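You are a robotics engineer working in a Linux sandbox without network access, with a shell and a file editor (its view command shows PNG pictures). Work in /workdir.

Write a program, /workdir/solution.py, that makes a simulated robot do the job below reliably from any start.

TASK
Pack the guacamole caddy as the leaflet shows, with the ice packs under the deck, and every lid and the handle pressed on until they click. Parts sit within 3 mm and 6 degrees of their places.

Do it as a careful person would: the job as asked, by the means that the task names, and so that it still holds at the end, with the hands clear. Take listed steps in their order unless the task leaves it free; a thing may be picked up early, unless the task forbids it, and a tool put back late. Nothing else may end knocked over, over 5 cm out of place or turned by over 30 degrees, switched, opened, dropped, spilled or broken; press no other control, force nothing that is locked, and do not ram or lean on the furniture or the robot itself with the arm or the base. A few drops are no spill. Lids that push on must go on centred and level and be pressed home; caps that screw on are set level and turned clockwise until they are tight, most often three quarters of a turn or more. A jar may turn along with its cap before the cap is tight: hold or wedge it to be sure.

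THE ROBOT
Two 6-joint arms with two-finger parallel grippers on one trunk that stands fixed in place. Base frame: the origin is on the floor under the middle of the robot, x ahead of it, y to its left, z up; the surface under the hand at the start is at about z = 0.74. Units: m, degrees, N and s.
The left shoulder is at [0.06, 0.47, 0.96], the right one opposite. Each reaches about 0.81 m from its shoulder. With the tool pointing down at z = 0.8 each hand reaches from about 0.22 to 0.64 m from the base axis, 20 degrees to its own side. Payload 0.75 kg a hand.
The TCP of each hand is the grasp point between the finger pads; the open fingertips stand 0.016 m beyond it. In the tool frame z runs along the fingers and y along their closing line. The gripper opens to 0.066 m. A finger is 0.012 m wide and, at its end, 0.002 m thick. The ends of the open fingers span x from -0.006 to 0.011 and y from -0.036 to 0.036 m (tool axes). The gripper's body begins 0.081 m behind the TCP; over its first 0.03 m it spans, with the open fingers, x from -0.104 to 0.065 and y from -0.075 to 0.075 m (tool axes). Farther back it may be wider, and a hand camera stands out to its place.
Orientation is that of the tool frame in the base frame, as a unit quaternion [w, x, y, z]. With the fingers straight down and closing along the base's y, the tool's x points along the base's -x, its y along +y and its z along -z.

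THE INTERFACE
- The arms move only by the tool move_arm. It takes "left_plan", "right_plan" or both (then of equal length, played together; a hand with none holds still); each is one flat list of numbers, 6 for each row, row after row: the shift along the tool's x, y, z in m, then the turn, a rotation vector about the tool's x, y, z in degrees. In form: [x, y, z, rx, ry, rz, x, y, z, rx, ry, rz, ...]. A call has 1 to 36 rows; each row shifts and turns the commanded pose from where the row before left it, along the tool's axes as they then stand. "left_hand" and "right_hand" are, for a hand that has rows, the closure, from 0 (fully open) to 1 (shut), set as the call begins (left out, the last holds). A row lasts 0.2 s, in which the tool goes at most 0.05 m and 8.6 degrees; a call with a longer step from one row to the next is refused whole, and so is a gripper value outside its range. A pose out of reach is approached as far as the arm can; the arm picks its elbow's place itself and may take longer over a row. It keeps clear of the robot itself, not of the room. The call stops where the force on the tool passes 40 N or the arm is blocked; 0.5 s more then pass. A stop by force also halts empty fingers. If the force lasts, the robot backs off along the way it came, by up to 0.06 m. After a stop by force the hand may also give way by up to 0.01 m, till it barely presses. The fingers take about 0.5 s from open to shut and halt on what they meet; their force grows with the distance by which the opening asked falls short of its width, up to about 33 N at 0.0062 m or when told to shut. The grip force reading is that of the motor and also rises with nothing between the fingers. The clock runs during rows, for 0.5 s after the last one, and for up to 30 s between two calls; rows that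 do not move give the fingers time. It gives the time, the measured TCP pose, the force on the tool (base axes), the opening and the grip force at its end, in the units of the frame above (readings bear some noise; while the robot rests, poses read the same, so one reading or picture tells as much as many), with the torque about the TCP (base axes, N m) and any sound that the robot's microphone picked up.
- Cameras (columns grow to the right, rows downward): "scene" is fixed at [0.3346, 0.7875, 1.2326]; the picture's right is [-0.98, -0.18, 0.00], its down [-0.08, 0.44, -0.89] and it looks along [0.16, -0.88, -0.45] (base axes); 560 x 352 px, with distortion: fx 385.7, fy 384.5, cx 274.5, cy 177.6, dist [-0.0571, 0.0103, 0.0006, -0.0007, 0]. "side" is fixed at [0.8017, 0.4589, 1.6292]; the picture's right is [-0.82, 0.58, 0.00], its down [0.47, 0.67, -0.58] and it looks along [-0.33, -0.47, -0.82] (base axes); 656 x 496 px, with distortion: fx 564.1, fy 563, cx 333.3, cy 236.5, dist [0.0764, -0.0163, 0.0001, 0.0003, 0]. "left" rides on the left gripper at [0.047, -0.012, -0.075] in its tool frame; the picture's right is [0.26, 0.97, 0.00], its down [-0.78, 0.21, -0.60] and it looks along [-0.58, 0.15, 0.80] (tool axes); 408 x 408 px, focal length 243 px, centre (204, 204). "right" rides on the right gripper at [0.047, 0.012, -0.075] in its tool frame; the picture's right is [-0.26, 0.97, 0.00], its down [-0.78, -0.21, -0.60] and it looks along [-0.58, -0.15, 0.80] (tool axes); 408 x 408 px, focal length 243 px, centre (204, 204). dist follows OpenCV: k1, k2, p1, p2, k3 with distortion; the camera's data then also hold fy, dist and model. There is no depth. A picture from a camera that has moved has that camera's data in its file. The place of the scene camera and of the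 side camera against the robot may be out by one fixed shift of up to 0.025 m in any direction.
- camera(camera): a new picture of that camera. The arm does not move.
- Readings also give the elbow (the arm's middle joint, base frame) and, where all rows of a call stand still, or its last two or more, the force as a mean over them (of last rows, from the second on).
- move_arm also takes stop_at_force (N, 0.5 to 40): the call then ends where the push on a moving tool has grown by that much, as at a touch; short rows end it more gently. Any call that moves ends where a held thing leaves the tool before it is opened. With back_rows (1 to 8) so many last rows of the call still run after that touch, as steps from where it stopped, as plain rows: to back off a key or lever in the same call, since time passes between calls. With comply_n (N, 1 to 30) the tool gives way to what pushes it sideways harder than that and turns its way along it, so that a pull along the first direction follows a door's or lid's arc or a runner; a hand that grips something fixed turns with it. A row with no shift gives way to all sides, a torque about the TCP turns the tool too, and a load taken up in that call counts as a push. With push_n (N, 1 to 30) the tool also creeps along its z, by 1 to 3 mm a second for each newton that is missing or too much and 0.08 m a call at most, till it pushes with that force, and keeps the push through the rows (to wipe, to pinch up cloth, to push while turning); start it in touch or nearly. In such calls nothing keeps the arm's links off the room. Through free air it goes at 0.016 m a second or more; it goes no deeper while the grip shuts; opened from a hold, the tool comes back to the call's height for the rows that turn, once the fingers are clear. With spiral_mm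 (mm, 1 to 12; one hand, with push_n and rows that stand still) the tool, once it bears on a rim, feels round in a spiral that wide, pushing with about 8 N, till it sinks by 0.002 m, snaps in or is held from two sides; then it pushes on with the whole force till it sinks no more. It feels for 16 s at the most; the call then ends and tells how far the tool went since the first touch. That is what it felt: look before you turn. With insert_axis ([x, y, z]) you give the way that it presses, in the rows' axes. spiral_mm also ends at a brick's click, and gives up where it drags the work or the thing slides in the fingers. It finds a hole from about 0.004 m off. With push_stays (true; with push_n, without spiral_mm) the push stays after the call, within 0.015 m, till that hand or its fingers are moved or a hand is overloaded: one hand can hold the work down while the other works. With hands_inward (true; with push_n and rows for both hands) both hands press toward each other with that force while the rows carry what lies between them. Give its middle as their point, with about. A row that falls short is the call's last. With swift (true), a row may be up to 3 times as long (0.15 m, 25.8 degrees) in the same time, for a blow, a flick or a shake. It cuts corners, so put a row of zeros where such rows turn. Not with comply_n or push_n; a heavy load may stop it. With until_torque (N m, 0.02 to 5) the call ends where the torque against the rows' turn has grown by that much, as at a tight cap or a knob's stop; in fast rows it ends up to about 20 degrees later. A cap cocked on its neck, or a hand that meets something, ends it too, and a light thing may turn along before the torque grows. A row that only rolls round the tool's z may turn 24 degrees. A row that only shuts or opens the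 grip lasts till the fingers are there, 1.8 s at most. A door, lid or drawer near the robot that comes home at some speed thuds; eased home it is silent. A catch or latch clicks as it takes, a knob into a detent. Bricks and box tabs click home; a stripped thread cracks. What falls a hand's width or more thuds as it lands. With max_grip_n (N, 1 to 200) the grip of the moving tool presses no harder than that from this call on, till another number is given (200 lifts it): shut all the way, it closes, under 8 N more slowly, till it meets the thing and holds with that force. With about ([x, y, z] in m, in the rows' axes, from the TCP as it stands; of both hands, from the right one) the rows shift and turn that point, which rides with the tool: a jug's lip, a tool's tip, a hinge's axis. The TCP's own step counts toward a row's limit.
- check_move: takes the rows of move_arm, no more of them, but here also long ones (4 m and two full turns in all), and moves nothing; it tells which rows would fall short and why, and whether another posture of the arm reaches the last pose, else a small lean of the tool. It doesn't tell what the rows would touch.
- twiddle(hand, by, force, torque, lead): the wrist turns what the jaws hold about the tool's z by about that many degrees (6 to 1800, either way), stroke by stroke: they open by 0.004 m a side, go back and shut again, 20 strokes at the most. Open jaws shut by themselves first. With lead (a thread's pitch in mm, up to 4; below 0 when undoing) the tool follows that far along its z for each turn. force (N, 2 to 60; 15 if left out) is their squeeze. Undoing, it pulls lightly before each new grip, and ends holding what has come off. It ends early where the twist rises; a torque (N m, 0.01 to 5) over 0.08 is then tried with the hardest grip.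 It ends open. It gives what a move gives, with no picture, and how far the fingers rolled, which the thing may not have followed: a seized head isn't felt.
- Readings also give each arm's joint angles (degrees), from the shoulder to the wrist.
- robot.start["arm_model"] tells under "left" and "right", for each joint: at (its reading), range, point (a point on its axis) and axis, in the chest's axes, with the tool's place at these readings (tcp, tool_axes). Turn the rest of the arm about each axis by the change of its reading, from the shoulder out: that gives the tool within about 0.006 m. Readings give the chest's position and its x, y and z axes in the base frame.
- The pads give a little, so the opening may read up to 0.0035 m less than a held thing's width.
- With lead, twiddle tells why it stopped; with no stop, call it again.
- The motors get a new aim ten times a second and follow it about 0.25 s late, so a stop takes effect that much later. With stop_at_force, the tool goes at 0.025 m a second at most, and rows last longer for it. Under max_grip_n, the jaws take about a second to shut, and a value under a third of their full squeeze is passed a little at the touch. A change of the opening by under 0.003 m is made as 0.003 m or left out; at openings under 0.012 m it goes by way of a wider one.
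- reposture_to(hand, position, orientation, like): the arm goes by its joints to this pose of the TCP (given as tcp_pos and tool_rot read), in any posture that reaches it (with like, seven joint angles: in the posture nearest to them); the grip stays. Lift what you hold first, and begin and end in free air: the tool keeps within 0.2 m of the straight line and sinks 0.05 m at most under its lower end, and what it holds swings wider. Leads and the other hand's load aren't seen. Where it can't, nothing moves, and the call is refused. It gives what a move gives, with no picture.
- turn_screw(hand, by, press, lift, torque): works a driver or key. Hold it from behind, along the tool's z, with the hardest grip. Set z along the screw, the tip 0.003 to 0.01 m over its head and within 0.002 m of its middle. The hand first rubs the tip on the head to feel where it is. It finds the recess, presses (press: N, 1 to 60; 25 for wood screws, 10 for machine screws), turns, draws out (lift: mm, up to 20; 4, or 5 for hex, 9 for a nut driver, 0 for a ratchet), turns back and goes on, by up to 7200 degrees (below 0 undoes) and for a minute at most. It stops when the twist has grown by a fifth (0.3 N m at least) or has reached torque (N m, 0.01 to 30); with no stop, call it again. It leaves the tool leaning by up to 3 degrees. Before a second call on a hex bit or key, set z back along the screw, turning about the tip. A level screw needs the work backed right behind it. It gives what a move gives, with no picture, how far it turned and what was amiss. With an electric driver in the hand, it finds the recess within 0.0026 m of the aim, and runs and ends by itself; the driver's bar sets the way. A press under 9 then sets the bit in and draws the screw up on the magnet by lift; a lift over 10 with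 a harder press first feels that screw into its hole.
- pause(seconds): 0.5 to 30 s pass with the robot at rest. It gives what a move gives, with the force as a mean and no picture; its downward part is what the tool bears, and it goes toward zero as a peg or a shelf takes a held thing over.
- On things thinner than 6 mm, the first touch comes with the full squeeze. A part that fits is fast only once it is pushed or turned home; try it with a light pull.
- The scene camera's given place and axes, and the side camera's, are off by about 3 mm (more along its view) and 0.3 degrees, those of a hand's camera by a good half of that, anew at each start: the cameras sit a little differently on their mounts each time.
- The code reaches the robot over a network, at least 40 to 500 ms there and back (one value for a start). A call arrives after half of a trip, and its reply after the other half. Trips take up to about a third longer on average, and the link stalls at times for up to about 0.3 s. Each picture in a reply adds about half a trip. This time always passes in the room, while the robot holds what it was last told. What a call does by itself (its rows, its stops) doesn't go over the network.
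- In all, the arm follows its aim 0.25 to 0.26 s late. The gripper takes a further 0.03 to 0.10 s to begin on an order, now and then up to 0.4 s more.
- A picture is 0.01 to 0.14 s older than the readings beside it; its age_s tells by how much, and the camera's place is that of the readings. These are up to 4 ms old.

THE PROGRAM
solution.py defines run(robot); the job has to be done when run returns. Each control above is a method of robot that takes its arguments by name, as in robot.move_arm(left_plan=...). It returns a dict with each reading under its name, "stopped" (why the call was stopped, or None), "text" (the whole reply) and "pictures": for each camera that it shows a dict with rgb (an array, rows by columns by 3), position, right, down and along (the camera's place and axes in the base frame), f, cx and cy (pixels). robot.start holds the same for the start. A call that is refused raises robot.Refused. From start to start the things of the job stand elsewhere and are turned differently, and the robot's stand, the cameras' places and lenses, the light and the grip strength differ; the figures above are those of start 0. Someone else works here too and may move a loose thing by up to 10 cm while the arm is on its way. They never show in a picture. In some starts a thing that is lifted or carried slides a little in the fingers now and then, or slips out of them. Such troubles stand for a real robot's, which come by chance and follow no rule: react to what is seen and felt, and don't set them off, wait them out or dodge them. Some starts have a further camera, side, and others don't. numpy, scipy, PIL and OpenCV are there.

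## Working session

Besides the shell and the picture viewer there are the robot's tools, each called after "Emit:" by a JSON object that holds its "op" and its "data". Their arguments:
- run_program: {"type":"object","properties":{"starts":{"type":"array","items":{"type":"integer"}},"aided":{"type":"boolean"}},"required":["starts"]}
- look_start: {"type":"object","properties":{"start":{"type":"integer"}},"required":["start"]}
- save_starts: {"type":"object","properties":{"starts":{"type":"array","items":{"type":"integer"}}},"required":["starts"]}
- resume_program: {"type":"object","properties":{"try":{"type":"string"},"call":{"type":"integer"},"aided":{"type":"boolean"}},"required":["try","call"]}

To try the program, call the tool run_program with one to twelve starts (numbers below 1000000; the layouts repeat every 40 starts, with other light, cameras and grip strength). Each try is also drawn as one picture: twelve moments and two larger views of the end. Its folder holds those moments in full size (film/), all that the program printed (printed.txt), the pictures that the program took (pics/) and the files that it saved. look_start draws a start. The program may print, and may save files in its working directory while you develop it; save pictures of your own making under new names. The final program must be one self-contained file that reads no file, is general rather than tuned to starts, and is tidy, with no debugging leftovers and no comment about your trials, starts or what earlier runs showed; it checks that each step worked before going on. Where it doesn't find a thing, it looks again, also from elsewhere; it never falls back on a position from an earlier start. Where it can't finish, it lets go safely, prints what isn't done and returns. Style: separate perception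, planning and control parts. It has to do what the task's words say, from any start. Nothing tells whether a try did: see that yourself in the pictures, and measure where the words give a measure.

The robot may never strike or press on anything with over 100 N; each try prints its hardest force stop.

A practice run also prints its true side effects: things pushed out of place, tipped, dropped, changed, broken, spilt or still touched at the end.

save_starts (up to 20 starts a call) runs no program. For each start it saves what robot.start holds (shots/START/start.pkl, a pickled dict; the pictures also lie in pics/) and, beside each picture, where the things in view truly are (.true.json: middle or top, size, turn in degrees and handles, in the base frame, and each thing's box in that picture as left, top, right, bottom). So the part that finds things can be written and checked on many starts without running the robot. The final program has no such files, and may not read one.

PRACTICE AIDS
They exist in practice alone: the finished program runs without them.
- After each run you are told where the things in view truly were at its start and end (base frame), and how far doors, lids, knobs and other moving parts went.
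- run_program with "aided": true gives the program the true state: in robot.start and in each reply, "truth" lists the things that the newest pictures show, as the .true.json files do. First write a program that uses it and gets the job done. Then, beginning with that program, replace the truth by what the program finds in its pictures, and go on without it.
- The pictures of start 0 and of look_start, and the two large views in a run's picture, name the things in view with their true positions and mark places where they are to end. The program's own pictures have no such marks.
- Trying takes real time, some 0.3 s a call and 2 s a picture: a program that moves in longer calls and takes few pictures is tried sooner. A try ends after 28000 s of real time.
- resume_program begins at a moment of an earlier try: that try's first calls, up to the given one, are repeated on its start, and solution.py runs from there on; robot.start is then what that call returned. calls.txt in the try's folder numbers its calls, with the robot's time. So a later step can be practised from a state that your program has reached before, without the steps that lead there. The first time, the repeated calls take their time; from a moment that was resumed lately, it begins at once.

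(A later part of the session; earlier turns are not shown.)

```bash
cd /workdir && ls && wc -l src/*.py && diff -r src /tmp/src_041 && echo same; cat build.py
```

```text
build.py
exp
pics
runs
shots
solution.py
src
start0
tools
view
   212 src/a_geometry.py
    94 src/b_parts.py
   399 src/c_vision.py
   412 src/d_scene.py
   353 src/e_planning.py
   264 src/f_arm.py
   358 src/g_hands.py
   209 src/h_task.py
   202 src/z_dev.py
  2503 total
same
import sys,glob,json
final='final' in sys.argv
opt=dict(a.split('=') for a in sys.argv[1:] if '=' in a)
opt={k:int(v) if v.isdigit() else v for k,v in opt.items()}
def ck(c):
    run,n,more=(c.split(':')+['0'])[:3]; t=[float(l.split()[1]) for l in open('runs/%s/calls.txt'%run) if l.split()[0]==n][0]
    return t,'/workdir/runs/%s/ckpt%03d.pkl'%(run,int(n)),int(more)
if 'ckpt' in opt: opt['ckpts']=[ck(c) for c in opt.pop('ckpt').split(',')]
s=''.join(open(f).read() for f in sorted(glob.glob('/workdir/src/*.py')) if not(final and 'z_dev' in f))
s=s.replace('@@DEV@@',json.dumps(opt)); compile(s,'solution.py','exec'); open('/workdir/solution.py','w').write(s); print(len(s.split('\n')),'lines',opt)
```

```bash
cd /workdir && cat src/g_hands.py
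```

```text
# ======================================================================
# Control: taking, carrying and setting parts
# ======================================================================


class Trouble(Exception):
    """A step did not work out; the text says what was seen or felt."""


LOOSE, SETTLED = spread(5, 1, 1, 5), spread(1, 1, 1, 1)
PARKING = {"left": pointing((0.28, 0.38, 1.02)), "right": pointing((0.28, -0.47, 1.02))}
SQUEEZE = {kind: 18 for kind in ("tub", *CUP_HOLES)}
WEIGHTS = {"ice": 1.2, "deck": 1.8, "tub": 2.5, "handle": 1.2}
# Where to aim, against the middle of a seat, as one attempt follows another.
PROBES = np.array([(0, 0, 0)] * 3 + [(1, 1, 0), (-1, -1, 0), (1, -1, 0), (-1, 1, 0)]) * MM
HOVER = 4 * MM
NEAR, FAR = (0.16, 0.22, 0.28), (0.2, 0.25, 0.3)


def misfit(part, goal):
    """How far a part's foot is off a goal sideways, at the worse end."""
    return np.linalg.norm((carry(part.world(), part.ends()) - carry(goal, part.ends()))[:, :2], axis=1).max()


def above(part, goal):
    return (part.world() - goal)[2, 3]


def fault(part, seat):
    """What is wrong with the way that a part sits in its seat; None if nothing is."""
    local = inverse(place_of(seat)) @ part.world()
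    aside, high = np.hypot(*local[:2, 3]) / MM, local[2, 3] / MM
    askew = max(tilt_of(local), abs(wrap(yaw_of(local), part.period)) if part.period else 0)
    if aside > 3.5 or abs(high) > (1.7 if part.kind == "ice" else 2.4) or askew > 4:
        return f"the {part.kind} sits {aside:.1f} mm aside, {high:.1f} mm high and {askew:.0f} degrees askew"
    return None


class Hands:
    """The moves of both hands, each checked by the cameras and the readings."""

    def __init__(self, scene, planner):
        self.scene, self.planner = scene, planner
        self.load = self.last = self.grasp = self.bite = None

    def check(self, arm):
        stopped = arm.stopped
        if stopped:
            arm.move(np.zeros((2, 6)))
        if self.load and self.grasp.arm is arm and arm.width < self.bite - min(4 * MM, self.bite / 2):
            part, self.load = self.load, None
            self.scene.lose(part)
            arm.friction.weigh(0)
            self.lift(arm, 50 * MM)
            raise Trouble(f"the {part.kind} left the fingers")
        if stopped:
            self.scene.jolt(arm.world()[:3, 3])
            raise Trouble(f"the {arm.side} hand was stopped: {stopped}")

    def travel(self, arm, goal):
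        arm.follow(self.planner.route(arm, goal))
        self.check(arm)

    def lift(self, arm, height):
        arm.glide(self.planner.tucked(arm, raised(arm.world(), height)), 8 * MM)
        self.check(arm)

    def back_off(self, arm, part):
        arm.glide(self.planner.tucked(arm, backed(arm.world(), brink(part, arm.world()) + 45 * MM)), 8 * MM)
        self.check(arm)

    def park(self, arm):
        if distance(arm.world(), PARKING[arm.side]) > 0.06:
            self.travel(arm, PARKING[arm.side])

    def sight(self, arm, part):
        """Takes a picture, and tells whether a part was made out in it."""
        view = self.scene.look(arm)
        if part.found and part.seen_in is not view:
            self.scene.recover(view, part)
        return part.seen_in is view

    def visit(self, arm, point, ranges, views):
        """Takes a free hand's camera to a side of a point that these views don't show; gives that hand, or None."""
        if self.load:
            arm = self.grasp.arm.peer
        else:
            self.park(arm.peer)
        pose = self.planner.fresh_viewpoint(arm, point, ranges, views)
        if pose is None:
            return None
        if arm.width < WIDEST - 3 * MM:
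            self.lift(arm, 20 * MM)
            arm.jaws(WIDEST)
        self.travel(arm, pose)
        return arm

    def inspect(self, part, point, thorough):
        """Looks for a lost part around a point, from three sides if there is a hint of it or if told to be thorough."""
        scene, last, views = self.scene, part.world(), []
        for ranges in (FAR, NEAR, NEAR):
            if arm := self.visit(self.planner.nearer(point), point, ranges, views):
                views.append(scene.look(arm))
                hints = [place for place in scene.patches(views[-1], part) if np.linalg.norm(place - point) < 0.15]
                if part.found:
                    point = part.centre()
                elif hints:
                    point = min(hints, key=lambda place: np.linalg.norm(place - point))
                elif len(views) == 1 and not thorough:
                    return
        scene.lose(part, last)
        if views:
            scene.rummage(views, part, point)

    def seek(self, part):
        """Makes sure where a part is, if that is in doubt: looks where it was, and then all over."""
        if part.missed:
            point = part.centre()
            if arm := self.visit(self.planner.nearer(point), point, NEAR, []):
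                self.sight(arm, part)
            if part.missed:
                self.scene.lose(part)
        for count, point in enumerate(self.planner.round(part.centre())):
            if not part.found:
                self.inspect(part, point, count == 0)
        if not part.found:
            raise Trouble(f"the {part.kind} is nowhere to be seen")

    def settle(self, arm, goal, focus, size, within):
        """Trims a hand's pose by its readings."""
        for _ in range(4):
            step = gap(goal @ frame(focus), arm.world() @ frame(focus))
            if np.linalg.norm(step * [1, 1, 0.3, size / 2, size / 2, size]) < within:
                break
            arm.trim(goal, focus, size)
            self.check(arm)

    def fumble(self, part, grasp, what):
        """Gives up a grasp that has gone wrong."""
        grasp.arm.jaws(grasp.grip.opening * MM)
        self.back_off(grasp.arm, part)
        self.scene.shake(part, LOOSE)
        self.scene.jolt(part.centre())
        part.fumbles.append(grasp.hold)
        raise Trouble(what)

    def seize(self, part, grasp):
        """Closes a hand on a part, looking twice on the way in."""
        arm, grip, planned = grasp.arm, grasp.grip, part.world()
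        self.park(arm.peer)
        arm.jaws(grip.opening * MM)
        depth = brink(part, planned @ grasp.hold)
        self.travel(arm, backed(planned @ grasp.hold, depth + 50 * MM))
        self.scene.loosen(part)
        seen = False
        for height in (depth + 8 * MM, 0):
            seen |= self.sight(arm, part)
            if part.missed or not (seen or height):
                self.scene.lose(part)
                raise Trouble(f"the {part.kind} is not where it was")
            if (np.abs(gap(part.world(), planned)) > spread(15, 15, 12, 12)).any():
                raise Trouble(f"the {part.kind} has moved")
            arm.glide(backed(part.world() @ grasp.hold, height), 8 * MM)
            self.check(arm)
            self.scene.shake(part, SETTLED)
        self.settle(arm, part.world() @ grasp.hold, 0 * Z, 0.03, 1.2 * MM)
        short = (arm.world() - part.world() @ grasp.hold)[:3, 3] @ way_out(arm.world())
        if short > 5 * MM:
            self.fumble(part, grasp, f"the fingers met something {short / MM:.0f} mm short of the {part.kind}")
        arm.jaws(0, SQUEEZE.get(part.kind, 200))
        if not -5 * MM < arm.width - grip.width * MM < 3 * MM:
            self.fumble(part, grasp, f"the fingers closed to {arm.width / MM:.0f} mm on the {part.kind}")
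        part.fumbles.clear()
        self.load = self.last = part
        self.grasp, self.bite, arm.clicked = grasp, arm.width, False
        arm.friction.weigh(WEIGHTS.get(part.kind, 0.5))
        self.scene.pinch(part, arm, grasp.hold)

    def take(self, part, grasp):
        self.seize(part, grasp)
        self.lift(grasp.arm, 45 * MM)
        self.scene.slip(part)
        self.sight(grasp.arm, part)

    def release(self, parent=None, play=7):
        """Opens the fingers by so many millimetres, and draws them up and away."""
        part, (_, arm, grip, _), self.load = self.load, self.grasp, None
        self.scene.attach(part, parent)
        self.scene.shake(part, SETTLED)
        arm.friction.weigh(0)
        arm.jaws((grip.width + (3 if part.kind == "ice" else play)) * MM)
        self.back_off(arm, part)

    def watch(self, carrier, goal):
        """Lets the other hand's camera look on, as long as it is in doubt how the load stands to its carrier."""
        part, arm, base = self.load, self.grasp.arm.peer, self.scene.base
        if base.missed:
            self.scene.shake(base, LOOSE)
        for _ in range(3):
            doubtful = part.doubt(self.scene.between(part, carrier)) > 0.7 * MM
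            if not doubtful or (pose := self.planner.lookout(arm, part, carrier)) is None:
                break
            if arm.width < WIDEST - 3 * MM:
                arm.jaws(WIDEST)
            if distance(pose, arm.world()) > MM:
                self.travel(arm, pose)
            self.sight(arm, part)
        if base.missed or misfit(part, goal()) > 25 * MM:
            self.lift(arm.peer, 40 * MM)
            raise Trouble(f"the place for the {part.kind} is not where it was")

    def align(self, carrier, goal, height):
        """Brings the load over its goal, till a picture shows that it is there."""
        part, arm = self.load, self.grasp.arm
        for _ in range(5):
            self.settle(arm, raised(goal(), height) @ inverse(part.local), part.local[:3, 3], part.size, 0.5 * MM)
            self.scene.slip(part, 0.3)
            self.sight(arm, part)
            self.watch(carrier, goal)
            if misfit(part, goal()) < (1.3 if part.kind == "handle" else 0.7) * MM:
                return

    def sink(self, goal, mouth):
        """Lowers the load onto its goal in short steps, till it is there or sticks. Below mouth it is guided."""
        part, arm, stalls = self.load, self.grasp.arm, 0
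        left = above(part, goal)
        while left > 0.5 * MM:
            aim = raised(goal, max(left - 6 * MM, -MM)) @ inverse(part.local)
            arm.trim(aim, part.local[:3, 3], part.size, True, 2 * stalls)
            self.check(arm)
            before, left = left, above(part, goal)
            if before - left < MM:
                stalls += 1
                if left < 1.5 * MM or stalls > (3 if left < mouth else misfit(part, goal) < 1.2 * MM):
                    break

    def snap(self, goal):
        """Presses the load on, harder each time, till it has clicked. Without a click it must at least be home."""
        part, arm = self.load, self.grasp.arm
        for newtons in (9, 14, 20, 26, 32):
            if not arm.clicked:
                arm.press(newtons, part.world()[:3, 3])
                self.check(arm)
        return arm.clicked or above(part, goal) < 0.5 * MM

    def approach(self, place, depth):
        """Brings the load to just over a place, and gives the likeness of the place that it is turned to."""
        part, grasp = self.load, self.grasp
        like = self.planner.setting(grasp._replace(hold=inverse(part.local)), part, place())[1]
        if like is None:
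            like = self.planner.setting(grasp, part, place())[1]
        if like is None:
            raise Trouble(f"the {part.kind} can't be brought there as it is held")
        self.park(grasp.arm.peer)
        self.travel(grasp.arm, raised(place() @ like, depth + 30 * MM) @ inverse(part.local))
        self.scene.slip(part)
        self.sight(grasp.arm, part)
        return like

    def set_down(self, spot):
        """Puts the load on the table. If it can't be stood there squarely, it has to be found anew."""
        part, arm = self.load, self.grasp.arm
        goal = spot @ self.approach(lambda: spot, 0)
        arm.glide(raised(goal, HOVER) @ inverse(part.local), 8 * MM)
        self.sink(goal, np.inf)
        if tilt_of(goal) > 1 or above(part, goal) > 8 * MM:
            self.release(play=16)
            return self.scene.lose(part)
        self.release()
        self.scene.stand(part, 2 * SETTLED)
        self.sight(arm, part)

    def attempt(self, seat, goal):
        """Lowers the load into a seat once, and tells whether it went home."""
        part, arm, near = self.load, self.grasp.arm, min(seat.depth / 3, 3 * MM)
        arm.glide(raised(goal(), seat.depth + HOVER) @ inverse(part.local), 8 * MM)
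        self.check(arm)
        self.align(seat.carrier, goal, seat.depth + HOVER)
        self.sink(goal(), seat.depth - 3 * MM)
        self.scene.shake(self.scene.base, spread(1, 0, 0, 0.4))
        if seat.snaps:
            return (arm.clicked or above(part, goal()) < seat.depth - 2.5 * MM) and self.snap(goal())
        if part.kind == "ice" and near < above(part, goal()) < seat.depth + HOVER:
            arm.grope()
            self.scene.shake(self.scene.base, spread(4, 0, 0, 1.5))
            self.check(arm)
            if above(part, goal()) < near:
                self.scene.tie(part, seat.carrier, inverse(seat.carrier.world()) @ goal(), 1)
        return above(part, goal()) < near

    def insert(self, seat):
        """Sets the load into a seat, lifting it for another attempt if it catches on the edge, and lets go."""
        part = self.load
        self.scene.shake(self.scene.base, spread(0.5, 0, 0, 0.2))
        like = self.approach(lambda: place_of(seat), seat.depth)
        self.watch(seat.carrier, lambda: place_of(seat) @ like)
        for probe in PROBES:
            if self.attempt(seat, lambda: place_of(seat) @ frame(probe) @ like):
                return self.release(self.scene.base)
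            self.scene.slip(part)
        raise Trouble(f"the {part.kind} sticks {above(part, place_of(seat)) / MM:.0f} mm above its place")

    def seated(self, part, seat):
        """Whether a part that isn't held is in its seat: by its look, or by the click if the seat has a catch."""
        if seat.snaps:
            return self.grasp.arm.clicked and self.last is part and distance(part.world(), place_of(seat)) < 8 * MM
        return not fault(part, seat)

    def verify(self, part, seat):
        """Makes sure that a part sits in its seat, and notes that it does."""
        arm, scene = self.grasp.arm, self.scene
        scene.attach(part, scene.base)
        if seat.snaps and arm.clicked:
            yaw = yaw_of(inverse(place_of(seat)) @ part.world())
            scene.tie(part, seat.carrier, seat.pose @ flat(0, 0, 0, yaw - wrap(yaw, part.period or 1)), 0.3)
            return
        seen = self.sight(arm, part)
        for _ in range(2):
            if not seen or fault(part, seat):
                scene.shake(part, SETTLED)
                seen = self.visit(arm, part.centre(), NEAR, [scene.views[arm]]) and self.sight(arm, part)
        if not seen:
            scene.lose(part)
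            raise Trouble(f"the {part.kind} is not to be seen in its place")
        if fault(part, seat):
            raise Trouble(fault(part, seat))
        scene.level(part, seat.carrier, seat.pose[2, 3])

    def draw(self, base, grasp, goal):
        """Slides the base over the board by its wall."""
        arm = grasp.arm
        self.seize(base, grasp)
        poses = [raised(pose, 1.5 * MM) for pose in self.planner.sweep(base.world(), goal, 18)] + [goal]
        arm.follow([pose @ inverse(base.local) for pose in poses], touching=True)
        self.check(arm)
        self.release()
        self.scene.stand(base, LOOSE / 2)
        self.sight(arm, base)

    def slide(self, part, touch, goal):
        """Slides a flat part along with the tips of the shut fingers."""
        arm, step = touch.arm, (goal[:3, 3] - part.centre()) * [1, 1, 0]
        self.park(arm.peer)
        arm.jaws(WIDEST)
        self.travel(arm, backed(part.world() @ touch.hold, 80 * MM))
        self.sight(arm, part)
        arm.jaws(0)
        start = part.world() @ touch.hold
        arm.glide(start, 8 * MM)
        if distance(arm.world(), start) > 8 * MM:
            self.fumble(part, touch, f"the fingers don't get onto the {part.kind}")
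        arm.follow([frame(step * share) @ start for share in np.r_[0, 0, 0:1.2:10j]], push=5)
        self.check(arm)
        self.lift(arm, 70 * MM)
        self.scene.lose(part)
        self.scene.jolt(part.centre())
```

```bash
cd /workdir && cat src/h_task.py src/f_arm.py
```

```text
# ======================================================================
# The job
# ======================================================================

PATIENCE = 32
SURVEY = {"left": [(0.225, 0.06, 1.08, 0, 0), (0.43, 0.06, 1.0, -10, 18), (0.48, 0.27, 1.0, 0, 14), (0.26, 0.33, 1.05, 0, 0)],
          "right": [(0.26, -0.45, 1.05, 0, 0), (0.48, -0.46, 1.0, 0, 14), (0.46, -0.2, 1.0, 10, 14), (0.225, -0.2, 1.08, 0, 0)]}


class Packer:
    """Works through the leaflet, one step at a time; each step starts from whatever the last one left."""

    def __init__(self, robot):
        self.robot, self.left, self.right = robot, Arm(robot, "left"), Arm(robot, "right")
        self.left.peer, self.right.peer = self.right, self.left
        self.scene = Scene([self.left, self.right])
        self.planner = Planner(self.scene)
        self.hands = Hands(self.scene, self.planner)
        self.seats, self.packed = leaflet(self.scene), []
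        self.part, self.berth, self.absent = None, None, []
        self.effort = self.tries = 0

    def survey(self):
        views = []
        for arm in self.scene.arms:
            for x, y, z, azimuth, pitch in SURVEY[arm.side]:
                arm.glide(self.planner.tucked(arm, pointing((x, y, z), azimuth, pitch)), 0.04)
                views.append(View(arm, arm.picture()))
        self.scene.open_with(views)

    def loose(self):
        return [part for part in self.scene.parts if part not in (self.scene.base, self.hands.load, *self.packed)]

    def account(self):
        """Finds the parts whose place is in doubt. One that was sought in vain waits till it is needed."""
        self.hands.seek(self.scene.base)
        for part in self.loose():
            if not self.hands.load and part not in self.absent:
                try:
                    self.hands.seek(part)
                except Trouble:
                    self.absent.append(part)
                    raise

    def adrift(self):
        """Whether the base is away from where it is to be packed."""
        pose = self.scene.base.world()
        return self.berth is None or distance(pose, self.berth) > 25 * MM or abs(yaw_of(inverse(self.berth) @ pose)) > 8

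    def foresee(self, kind):
        """About where the next part of a kind will sit, once the base is berthed and the parts below it are in."""
        if kind == "base":
            return self.berth if self.adrift() else self.scene.base.world()
        seat = next(seat for seat in self.seats[len(self.packed):] + self.seats if seat.kind == kind)
        return self.foresee(seat.carrier.kind) @ seat.pose

    def staging(self, part, reserved=()):
        """How to put a part on the table, as upright as can be and handy for the right hand; None if there is no way."""
        base, goal, bodies = self.scene.base, self.foresee(part.kind), []
        if part is self.part and not self.adrift():
            goal, bodies = place_of(self.seats[len(self.packed)]), self.scene.bodies(part)
        grasps = [self.hands.grasp] if self.hands.load is part else self.planner.grasps(part, self.scene.arms)
        reserved = [*reserved, *[(base.shape, pose) for pose in self.planner.sweep(base.world(), self.foresee("base"))]]
        plans = (self.planner.relay(part, grasps, self.right, goal, bodies, tip, reserved)
                 for tip in TIPS.get(part.kind, [0]))
        return next((plan for plan in plans if plan), None)

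    def stage(self, part, plan):
        if self.hands.load is not part:
            self.hands.take(part, plan.grasp)
        self.hands.set_down(plan.spot)

    def supposing(self, part, other, place):
        """How a part could be put on the table if another stood at this place, or with None were gone."""
        before = self.scene.save()
        other.parent, other.local, other.found = None, other.world() if place is None else place, place is not None
        plan = self.staging(part)
        self.scene.restore(before)
        return plan

    def move_neighbour(self, part):
        """Clears away one other part that hinders putting a part on the table; False if there is none such."""
        for other in sorted(self.loose(), key=lambda each: distance(each.world(), part.world())):
            near = distance(other.world(), part.world()) < 0.12 + other.size or other.world()[2, 3] < BOARD - 5 * MM
            if other.found and other is not part and near and (plan := self.supposing(part, other, None)):
                hands = [(SHAPES["hand"], pose @ plan.grasp.hold) for pose in (part.world(), plan.spot)]
                if plan := self.staging(other, [(part.shape, plan.spot), *hands]):
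                    self.stage(other, plan)
                    return True
        return False

    def slide_free(self, part):
        """Slides a flat part to where the fingers get round it; False if that can't be done."""
        touches = self.planner.grasps(part, self.scene.arms, TOUCHES)
        for pose in self.planner.slides(part) if touches else []:
            if (touch := self.planner.transfer(part, touches, pose)) and self.supposing(part, part, pose):
                self.hands.slide(part, touch, pose)
                return True
        return False

    def move_base(self, part):
        """Draws the base away from a part, and puts that on the table; False if that wouldn't help."""
        base = self.scene.base
        grasps = self.planner.grasps(base, [self.right])
        for pose in self.planner.sidesteps(base, part):
            if (grasp := self.planner.transfer(base, grasps, pose)) and self.supposing(part, base, pose):
                self.hands.draw(base, grasp, pose)
                if plan := self.staging(part):
                    self.stage(part, plan)
                return True
        return False

    def shift(self, part):
        """Puts a part on the table, or takes a step toward that."""
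        if plan := self.staging(part):
            self.stage(part, plan)
        elif not (self.slide_free(part) or self.move_neighbour(part) or self.move_base(part)):
            part.fumbles.clear()
            raise Trouble(f"the {part.kind} can't be reached")

    def put_aside(self):
        """Frees the hand that holds something."""
        part = self.hands.load
        if part is self.scene.base:
            self.hands.release()
            self.scene.stand(part)
        elif plan := self.staging(part):
            self.stage(part, plan)
        else:
            self.tries = 0
            raise Trouble(f"there is no room to put the {part.kind} down")

    def fetch_base(self):
        """One step toward having the base within the right hand's reach: clears a part away, or draws the base."""
        base = self.scene.base
        self.berth, blocking = self.planner.berth(self.right, base)
        if self.adrift() and blocking:
            return self.shift(blocking[0])
        if self.adrift() and (grasp := self.planner.transfer(base, self.planner.grasps(base, [self.right]), self.berth)):
            self.hands.draw(base, grasp, self.berth)
        self.berth = base.world()

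    def pick_up(self, part, seat):
        """Takes a part for its seat, or first puts it where it is easier to take from."""
        grasp = self.planner.transfer(part, self.planner.grasps(part, self.scene.arms), place_of(seat))
        if grasp is None:
            self.shift(part)
        elif grasp.cost > 11 and (plan := self.staging(part)) and plan.onward < grasp.cost - 2:
            self.stage(part, plan)
        else:
            self.tries = 0
            self.hands.take(part, grasp)

    def fill(self, seat):
        """One step toward filling a seat: brings a part into it, or nearer."""
        part = self.part = self.part or min((each for each in self.loose() if each.kind == seat.kind),
                                            key=lambda each: (not each.found, each.world()[0, 3]))
        if not self.hands.load:
            self.hands.seek(part)
            if not self.hands.seated(part, seat):
                self.pick_up(part, seat)
                if not self.hands.load:
                    return
        if self.hands.load:
            self.tries += 1
            self.hands.insert(seat)
        self.hands.verify(part, seat)
        self.packed.append(part)
        self.part, self.effort = None, 0

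    def step(self):
        if self.scene.ground is None:
            return self.survey()
        if self.hands.load and (self.hands.load is not self.part or self.tries >= 2):
            return self.put_aside()
        self.account()
        if self.adrift() and not self.hands.load:
            self.fetch_base()
        else:
            self.fill(self.seats[len(self.packed)])

    def work(self):
        while len(self.packed) < len(self.seats) and self.effort < PATIENCE:
            self.effort += 1
            try:
                self.step()
            except (Trouble, self.robot.Refused) as trouble:
                print(f"Trying again: {trouble}")
                self.effort += 2

    def finish(self):
        """Leaves the hands empty and clear, and says what is left undone."""
        for action in (self.put_aside, self.hands.release):
            if self.hands.load:
                with suppress(Trouble, self.robot.Refused):
                    action()
        for arm in self.scene.arms:
            with suppress(Trouble, self.robot.Refused):
                self.hands.park(arm)
        undone = [seat.kind for seat in self.seats[len(self.packed):]]
        print(f"Not packed: {', '.join(undone)}." if undone else "The caddy is packed.")


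def run(robot):
    packer = Packer(robot)
    packer.work()
    packer.finish()


# ======================================================================
# Control: one arm
# ======================================================================


class Linkage:
    """Kinematics of an arm. Angles are in degrees: waist, shoulder, elbow, forearm, pitch, roll."""

    USED = [0, 1, 3, 4, 5, 6]

    def __init__(self, model, chest):
        point = np.array(model["point"])
        upper, fore = point[3] - point[1], point[5] - point[3]
        self.shoulder = np.array(chest) + point[1]
        self.upper, self.fore = np.linalg.norm(upper), np.linalg.norm(fore)
        self.hand = np.linalg.norm(model["tcp"] - point[5])
        self.bend = np.degrees(np.arctan2(upper[:2] @ unit(fore[:2]), upper[2])) - model["at"][1]
        self.links = (0 * Z, self.upper * turn(Y, self.bend)[:, 2], 0 * Z, self.fore * Z, 0 * Z, self.hand * Z)
        self.low, self.high = (np.array(model["range"])[self.USED] + [8, -8]).T
        self.low[[2, 4]] = self.bend + 20, 15
        pose = frame(np.array(chest) + model["tcp"], np.array(model["tool_axes"]).T)
        axes = self.forward(self.solve(pose))[1][3:].T
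        self.signs = np.sign((axes * np.array(model["axis"])[self.USED]).sum(1))

    def forward(self, q):
        """The tool's pose, and how it moves for each radian of each joint."""
        rot, place, axes, points = np.eye(3), self.shoulder, [], []
        for axis, angle, link in zip((Z, Y, Y, Z, Y, Z), q, self.links):
            axes.append(rot @ axis)
            points.append(place)
            rot = rot @ turn(axis, angle)
            place = place + rot @ link
        return frame(place, rot), np.hstack([np.cross(axes, place - np.array(points)), axes]).T

    def solve(self, pose):
        """The elbow-up angles for a pose; one that is too far gets a straight arm."""
        x, y, z = pose[:3, 3] - self.hand * pose[:3, 2] - self.shoulder
        span = np.clip(np.sqrt(x * x + y * y + z * z), 0.05, self.upper + self.fore - MM)
        bearing, slope = np.degrees([np.arctan2(y, x), np.arctan2(np.hypot(x, y), z)])
        up, down = (np.degrees(np.arccos((a * a + span * span - b * b) / (2 * a * span)))
                    for a, b in ((self.upper, self.fore), (self.fore, self.upper)))
        wrist = (turn(Z, bearing) @ turn(Y, slope + down)).T @ pose[:3, :3]
        hand = np.arctan2(wrist[1, 2], wrist[0, 2]), np.arccos(np.clip(wrist[2, 2], -1, 1)), \
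            np.arctan2(wrist[2, 1], -wrist[2, 0])
        return np.array([bearing, slope - up - self.bend, up + down + self.bend, *np.degrees(hand)])

    def slack(self, q):
        """How many degrees the angles stay off the ends of their useful range."""
        return np.minimum(q - self.low, self.high - q).min(-1)


class Friction:
    """Learns by how many degrees each joint's aim has to lead it before it moves.

    The unknowns are the error of the pose believed to be commanded (6), each joint's bias (6) and half its
    dead band (6), how the shoulder's bias and band grow as it leans out (2), and the weight carried (1)."""

    STIFFNESS = np.array([135, 240, 320, 30, 120, 8.0])
    SCATTER = np.array([0.07, 0.13, 0.18, 0.11, 0.15, 0.14])
    PIVOT = np.array([0.35, 0, 1.0])

    def __init__(self, linkage):
        self.linkage = linkage
        self.state = np.r_[np.zeros(6), 0, -0.6, 0, 0.1, -0.3, 0, 0.12, 0.8, 0.35, 0.08, 0.13, 0.08, -0.7, 0.5, 0]
        self.cov = np.diag(np.r_[spread(3, 4, 0.6, 0.3), 0.1, 0.4, 0.3, 0.25, 0.3, 0.1,
                                 0.04, 0.3, 0.1, 0.04, 0.05, 0.04, 0.3, 0.3, 0] ** 2)

    def terms(self, q, way):
        pose, motion = self.linkage.forward(q)
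        lean = np.eye(6)[1] * q[1] / 50
        return np.c_[np.degrees(np.linalg.solve(motion, transport(pose[:3, 3] - self.PIVOT))), np.eye(6),
                     np.diag(way), lean, lean * way, np.degrees(motion[2] / self.STIFFNESS)]

    def lead(self, q, way, push=0):
        """The lead for joints that move this way, with a push downward of so many newtons on top."""
        terms = self.terms(q, way)
        return terms @ self.state - push * terms[:, -1]

    def doubt(self, entries, deviations):
        self.cov[entries, entries] += np.square(deviations)

    def weigh(self, newtons):
        """Starts anew on the weight carried, from a guess."""
        self.state[-1], self.cov[-1], self.cov[:, -1] = newtons, 0, 0
        self.doubt(-1, 0.6 * newtons)

    def learn(self, q, way, shortfall, aim):
        """Takes in by how much the joints that moved fell short, and gives the commanded pose, corrected."""
        rows = self.terms(q, way)[way != 0]
        expected = rows @ self.cov @ rows.T + np.diag(self.SCATTER[way != 0] ** 2)
        limit = 2.5 * np.sqrt(np.diag(expected))
        gain = self.cov @ rows.T @ np.linalg.inv(expected)
        self.state += gain @ np.clip(shortfall[way != 0], -limit, limit)
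        self.cov -= gain @ rows @ self.cov
        aim = nudged(aim, -transport(aim[:3, 3] - self.PIVOT) @ self.state[:6])
        self.state[:6] = 0
        return aim


class Arm:
    """Moves one hand to true poses, making up for the errors of its readings and for friction.

    error holds what the pictures tell: joint offsets (6), a twist of the hand (6), a shift of the
    arm's foot (3) and a small twist that is only valid near the present posture (6)."""

    SPREAD = np.r_[np.radians([1.5, 1.5, 1.5, 2, 2, 2.5]), [1.5 * MM] * 3, np.radians([0.4] * 3), [2 * MM] * 3,
                   [0.6 * MM] * 3, np.radians([0.15] * 3)]

    def __init__(self, robot, side):
        self.robot, self.side = robot, side
        self.linkage = Linkage(robot.start["arm_model"][side], robot.start["chest position"])
        self.friction = Friction(self.linkage)
        self.error = np.zeros(len(self.SPREAD))
        self.clicked, self.stopped, self.peer = False, None, None
        self.read(robot.start)
        hand = self.linkage.forward(self.q)[0]
        self.aim = pointing(hand[:3, 3] + 7 * MM * Z, yaw_of(hand @ frame(rot=turn(Y, 180))))
        self.mount = inverse(hand) @ camera_pose(robot.start["pictures"][side])
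        self.lens, self.cast = self.mount, None

    def read(self, reply):
        self.angles = list(reply[self.side + "_joint angles"])
        q = np.array(self.angles)[Linkage.USED] * self.linkage.signs
        pose, motion = self.linkage.forward(q)
        shift = np.radians(motion[:3])
        miss = reply[self.side + "_tcp_pos"] - pose[:3, 3]
        self.q = q + shift.T @ np.linalg.solve(shift @ shift.T + 1e-5 * np.eye(3), miss)
        self.width = reply[self.side + "_gripper_width"]
        self.force = np.array(reply[self.side + "_ft_force"])

    def move(self, rows, **options):
        reply = self.robot.move_arm(**{self.side + "_plan": np.ravel(rows).tolist()}, **options)
        self.read(reply)
        self.peer.read(reply)
        self.stopped = reply["stopped"]
        self.clicked |= any(sound in str(reply.get("heard")) for sound in ("snap", "click"))
        if self.stopped or "out of reach" in reply["text"]:
            self.anchor()
            return False
        return True

    def anchor(self):
        """Commands the pose that the hand is in, after the robot has chosen an aim of its own."""
        self.aim = self.linkage.forward(self.q + self.friction.lead(self.q, np.zeros(6)))[0]
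        self.friction.doubt(np.arange(6), spread(3, 4, 0.6, 0.4))
        quaternion = np.roll(Rotation.from_matrix(self.aim[:3, :3]).as_quat(), 1)
        with suppress(self.robot.Refused):
            self.read(self.robot.reposture_to(hand=self.side, position=self.aim[:3, 3].tolist(),
                                              orientation=quaternion.tolist(), like=self.angles))

    def picture(self):
        picture = self.robot.camera(camera=self.side)["pictures"][self.side]
        self.q = self.linkage.solve(camera_pose(picture) @ inverse(self.mount))
        if self.cast is None:
            self.cast = colour_cast(picture)
        return picture

    def locate(self, q):
        """The true pose at these readings, and how it moves with each entry of error."""
        pose, motion = self.linkage.forward(q + np.degrees(self.error[:6]))
        pose = nudged(pose @ nudged(np.eye(4), self.error[6:12]), self.drift())
        return pose, np.hstack([motion, np.kron(np.eye(2), pose[:3, :3]), np.eye(6)[:, :3], np.eye(6)])

    def drift(self):
        return self.error[15:] + np.r_[self.error[12:15], 0, 0, 0]

    def world(self):
        return self.locate(self.q)[0]

    def joints(self, pose):
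        pose = nudged(pose, -self.drift()) @ inverse(nudged(np.eye(4), self.error[6:12]))
        return self.linkage.solve(pose) - np.degrees(self.error[:6])

    def path(self, start, end, step):
        """Poses from start to end, about step apart: straight, or joint by joint if the wrist would near a limit."""
        first, last = self.joints(start), self.joints(end)
        swing = (last - first)[0] - (last - first)[5]
        rest = rotvec(start[:3, :3].T @ turn(Z, -swing) @ end[:3, :3])
        wrists = [pose[:3, 3] - self.linkage.hand * pose[:3, 2] for pose in (start, end)]
        length = max(np.linalg.norm(end[:3, 3] - start[:3, 3]), 0.3 * np.linalg.norm(gap(end, start)[3:]),
                     0.3 * np.radians(abs(swing)) * (abs(swing) > 90))
        poses = []
        for t in np.linspace(0, 1, int(length / step) + 2)[1:]:
            rot = turn(Z, swing * t) @ start[:3, :3] @ spin(rest * t)
            poses.append(frame(wrists[0] + (wrists[1] - wrists[0]) * t + self.linkage.hand * rot[:, 2], rot))
        least = min(-2, *self.linkage.slack(np.array([first, last])) - 1)
        if self.linkage.slack(np.array([self.joints(pose) for pose in poses])).min() > least:
            return poses
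        count = max(len(poses), int(np.abs(last - first).max() / 6))
        return [self.locate(q)[0] for q in np.linspace(first, last, count + 1)[1:-1]] + [end]

    def send(self, aims):
        """Plays a list of joint aims as rows of move_arm; False if they weren't all reached."""
        rows, aim = [], self.aim
        for q in aims:
            step = gap(self.linkage.forward(q)[0], aim)
            count = int(max(np.linalg.norm(step[:3]) / 0.049, np.degrees(np.linalg.norm(step[3:])) / 8.4)) + 1
            for _ in range(count):
                rows.append(np.r_[step[:3] @ aim[:3, :3], np.degrees(step[3:] @ aim[:3, :3])] / count)
                aim = nudged(aim, step / count)
        self.aim = aim
        return all(self.move(chunk) for chunk in np.array_split(rows, (len(rows) + 35) // 36))

    def drive(self, track, touching=False, push=0):
        """Takes the joints along a track, each aim leading by its friction, and then lets them rest."""
        way, held, ways = np.zeros(6), self.q, []
        for q in track:
            moving = np.abs(q - held) > 0.03
            way, held = np.where(moving, np.sign(q - held), way), np.where(moving, q, held)
            ways.append(way)
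        aims = [q + self.friction.lead(q, w, push) for q, w in zip([self.q, *track], [ways[0], *ways])]
        rest = track[-1] + self.friction.lead(track[-1], way * [0.6, 0.5, 0.5, 1, 1, 1])
        self.friction.doubt(np.arange(6, 12), 0.03 + min(0.002 * np.abs(track[-1] - self.q).max(), 0.1))
        if self.send(aims + [aims[-1], rest]):
            short = self.linkage.forward(self.q)[0][2, 3] - self.linkage.forward(track[-1])[0][2, 3]
            if not (push or touching and short > 1.2 * MM):
                self.aim = self.friction.learn(track[-1], way, track[-1] - self.q, self.aim)

    def follow(self, poses, touching=False, push=0):
        """Goes through the poses, easing into the last."""
        track = [self.joints(pose) for pose in poses]
        last = track[-1] - ([self.q] + track)[-2]
        if np.abs(last).max() > 1.5:
            track[-1:] = [track[-1] - last * share for share in (0.4, 0.1, 0)]
        self.drive(track, touching, push)

    def glide(self, goal, step=0.02):
        self.follow(self.path(self.world(), goal, step))

    def trim(self, goal, focus, size, touching=False, push=0):
        """A short move that brings something of this size, at a point in the tool's frame, to where it is at the goal.

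        As each joint that moves adds an error of its own, only those are used that do more good than harm."""
        pose, motion = self.locate(self.q)
        weigh = transport(pose[:3, :3] @ focus) * np.array([1, 1, 0.5, size, size, size])[:, None]
        effect, wanted = weigh @ np.radians(motion[:, :6]), weigh @ gap(goal, pose)
        noise, options = np.square(0.6 * Friction.SCATTER * effect).sum(0), []
        for used in product((0, 1), repeat=6):
            change = np.linalg.lstsq(effect * used, wanted, rcond=None)[0]
            options.append((np.square(effect @ change - wanted).sum() + noise @ used, change))
        change = min(options, key=lambda option: option[0])[1]
        count = int(distance(goal, pose) / (6 * MM)) + 1
        self.drive([self.q + change * (k + 1) / count for k in range(count)], touching, push)

    def press(self, newtons, point):
        """Pushes straight down through a point of the base frame for a moment, then lets off."""
        pose, motion = self.locate(self.q)
        torque = -(transport(point - pose[:3, 3]) @ motion[:, :6])[2]
        way = np.clip(torque / 0.03, -1, 1)
        aims = [self.q + self.friction.lead(self.q, way) + np.degrees(torque * newtons * share / Friction.STIFFNESS)
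                for share in (0, 0.25, 0.5, 0.75, 1, 1, 1, 0.5)]
        self.send(aims + [self.q + self.friction.lead(self.q, way / 2)])

    def grope(self):
        """Bears straight down on what is held, and feels round for the hole that it is meant for."""
        if self.move(np.zeros((2, 6)), push_n=6, spiral_mm=6, insert_axis=(-self.world()[2, :3]).tolist()):
            self.anchor()
        self.stopped = None

    def jaws(self, opening, squeeze=200):
        closure = float(np.clip(1 - opening / WIDEST, 0, 1))
        self.move(np.zeros(6), max_grip_n=squeeze, **{self.side + "_hand": closure})
```

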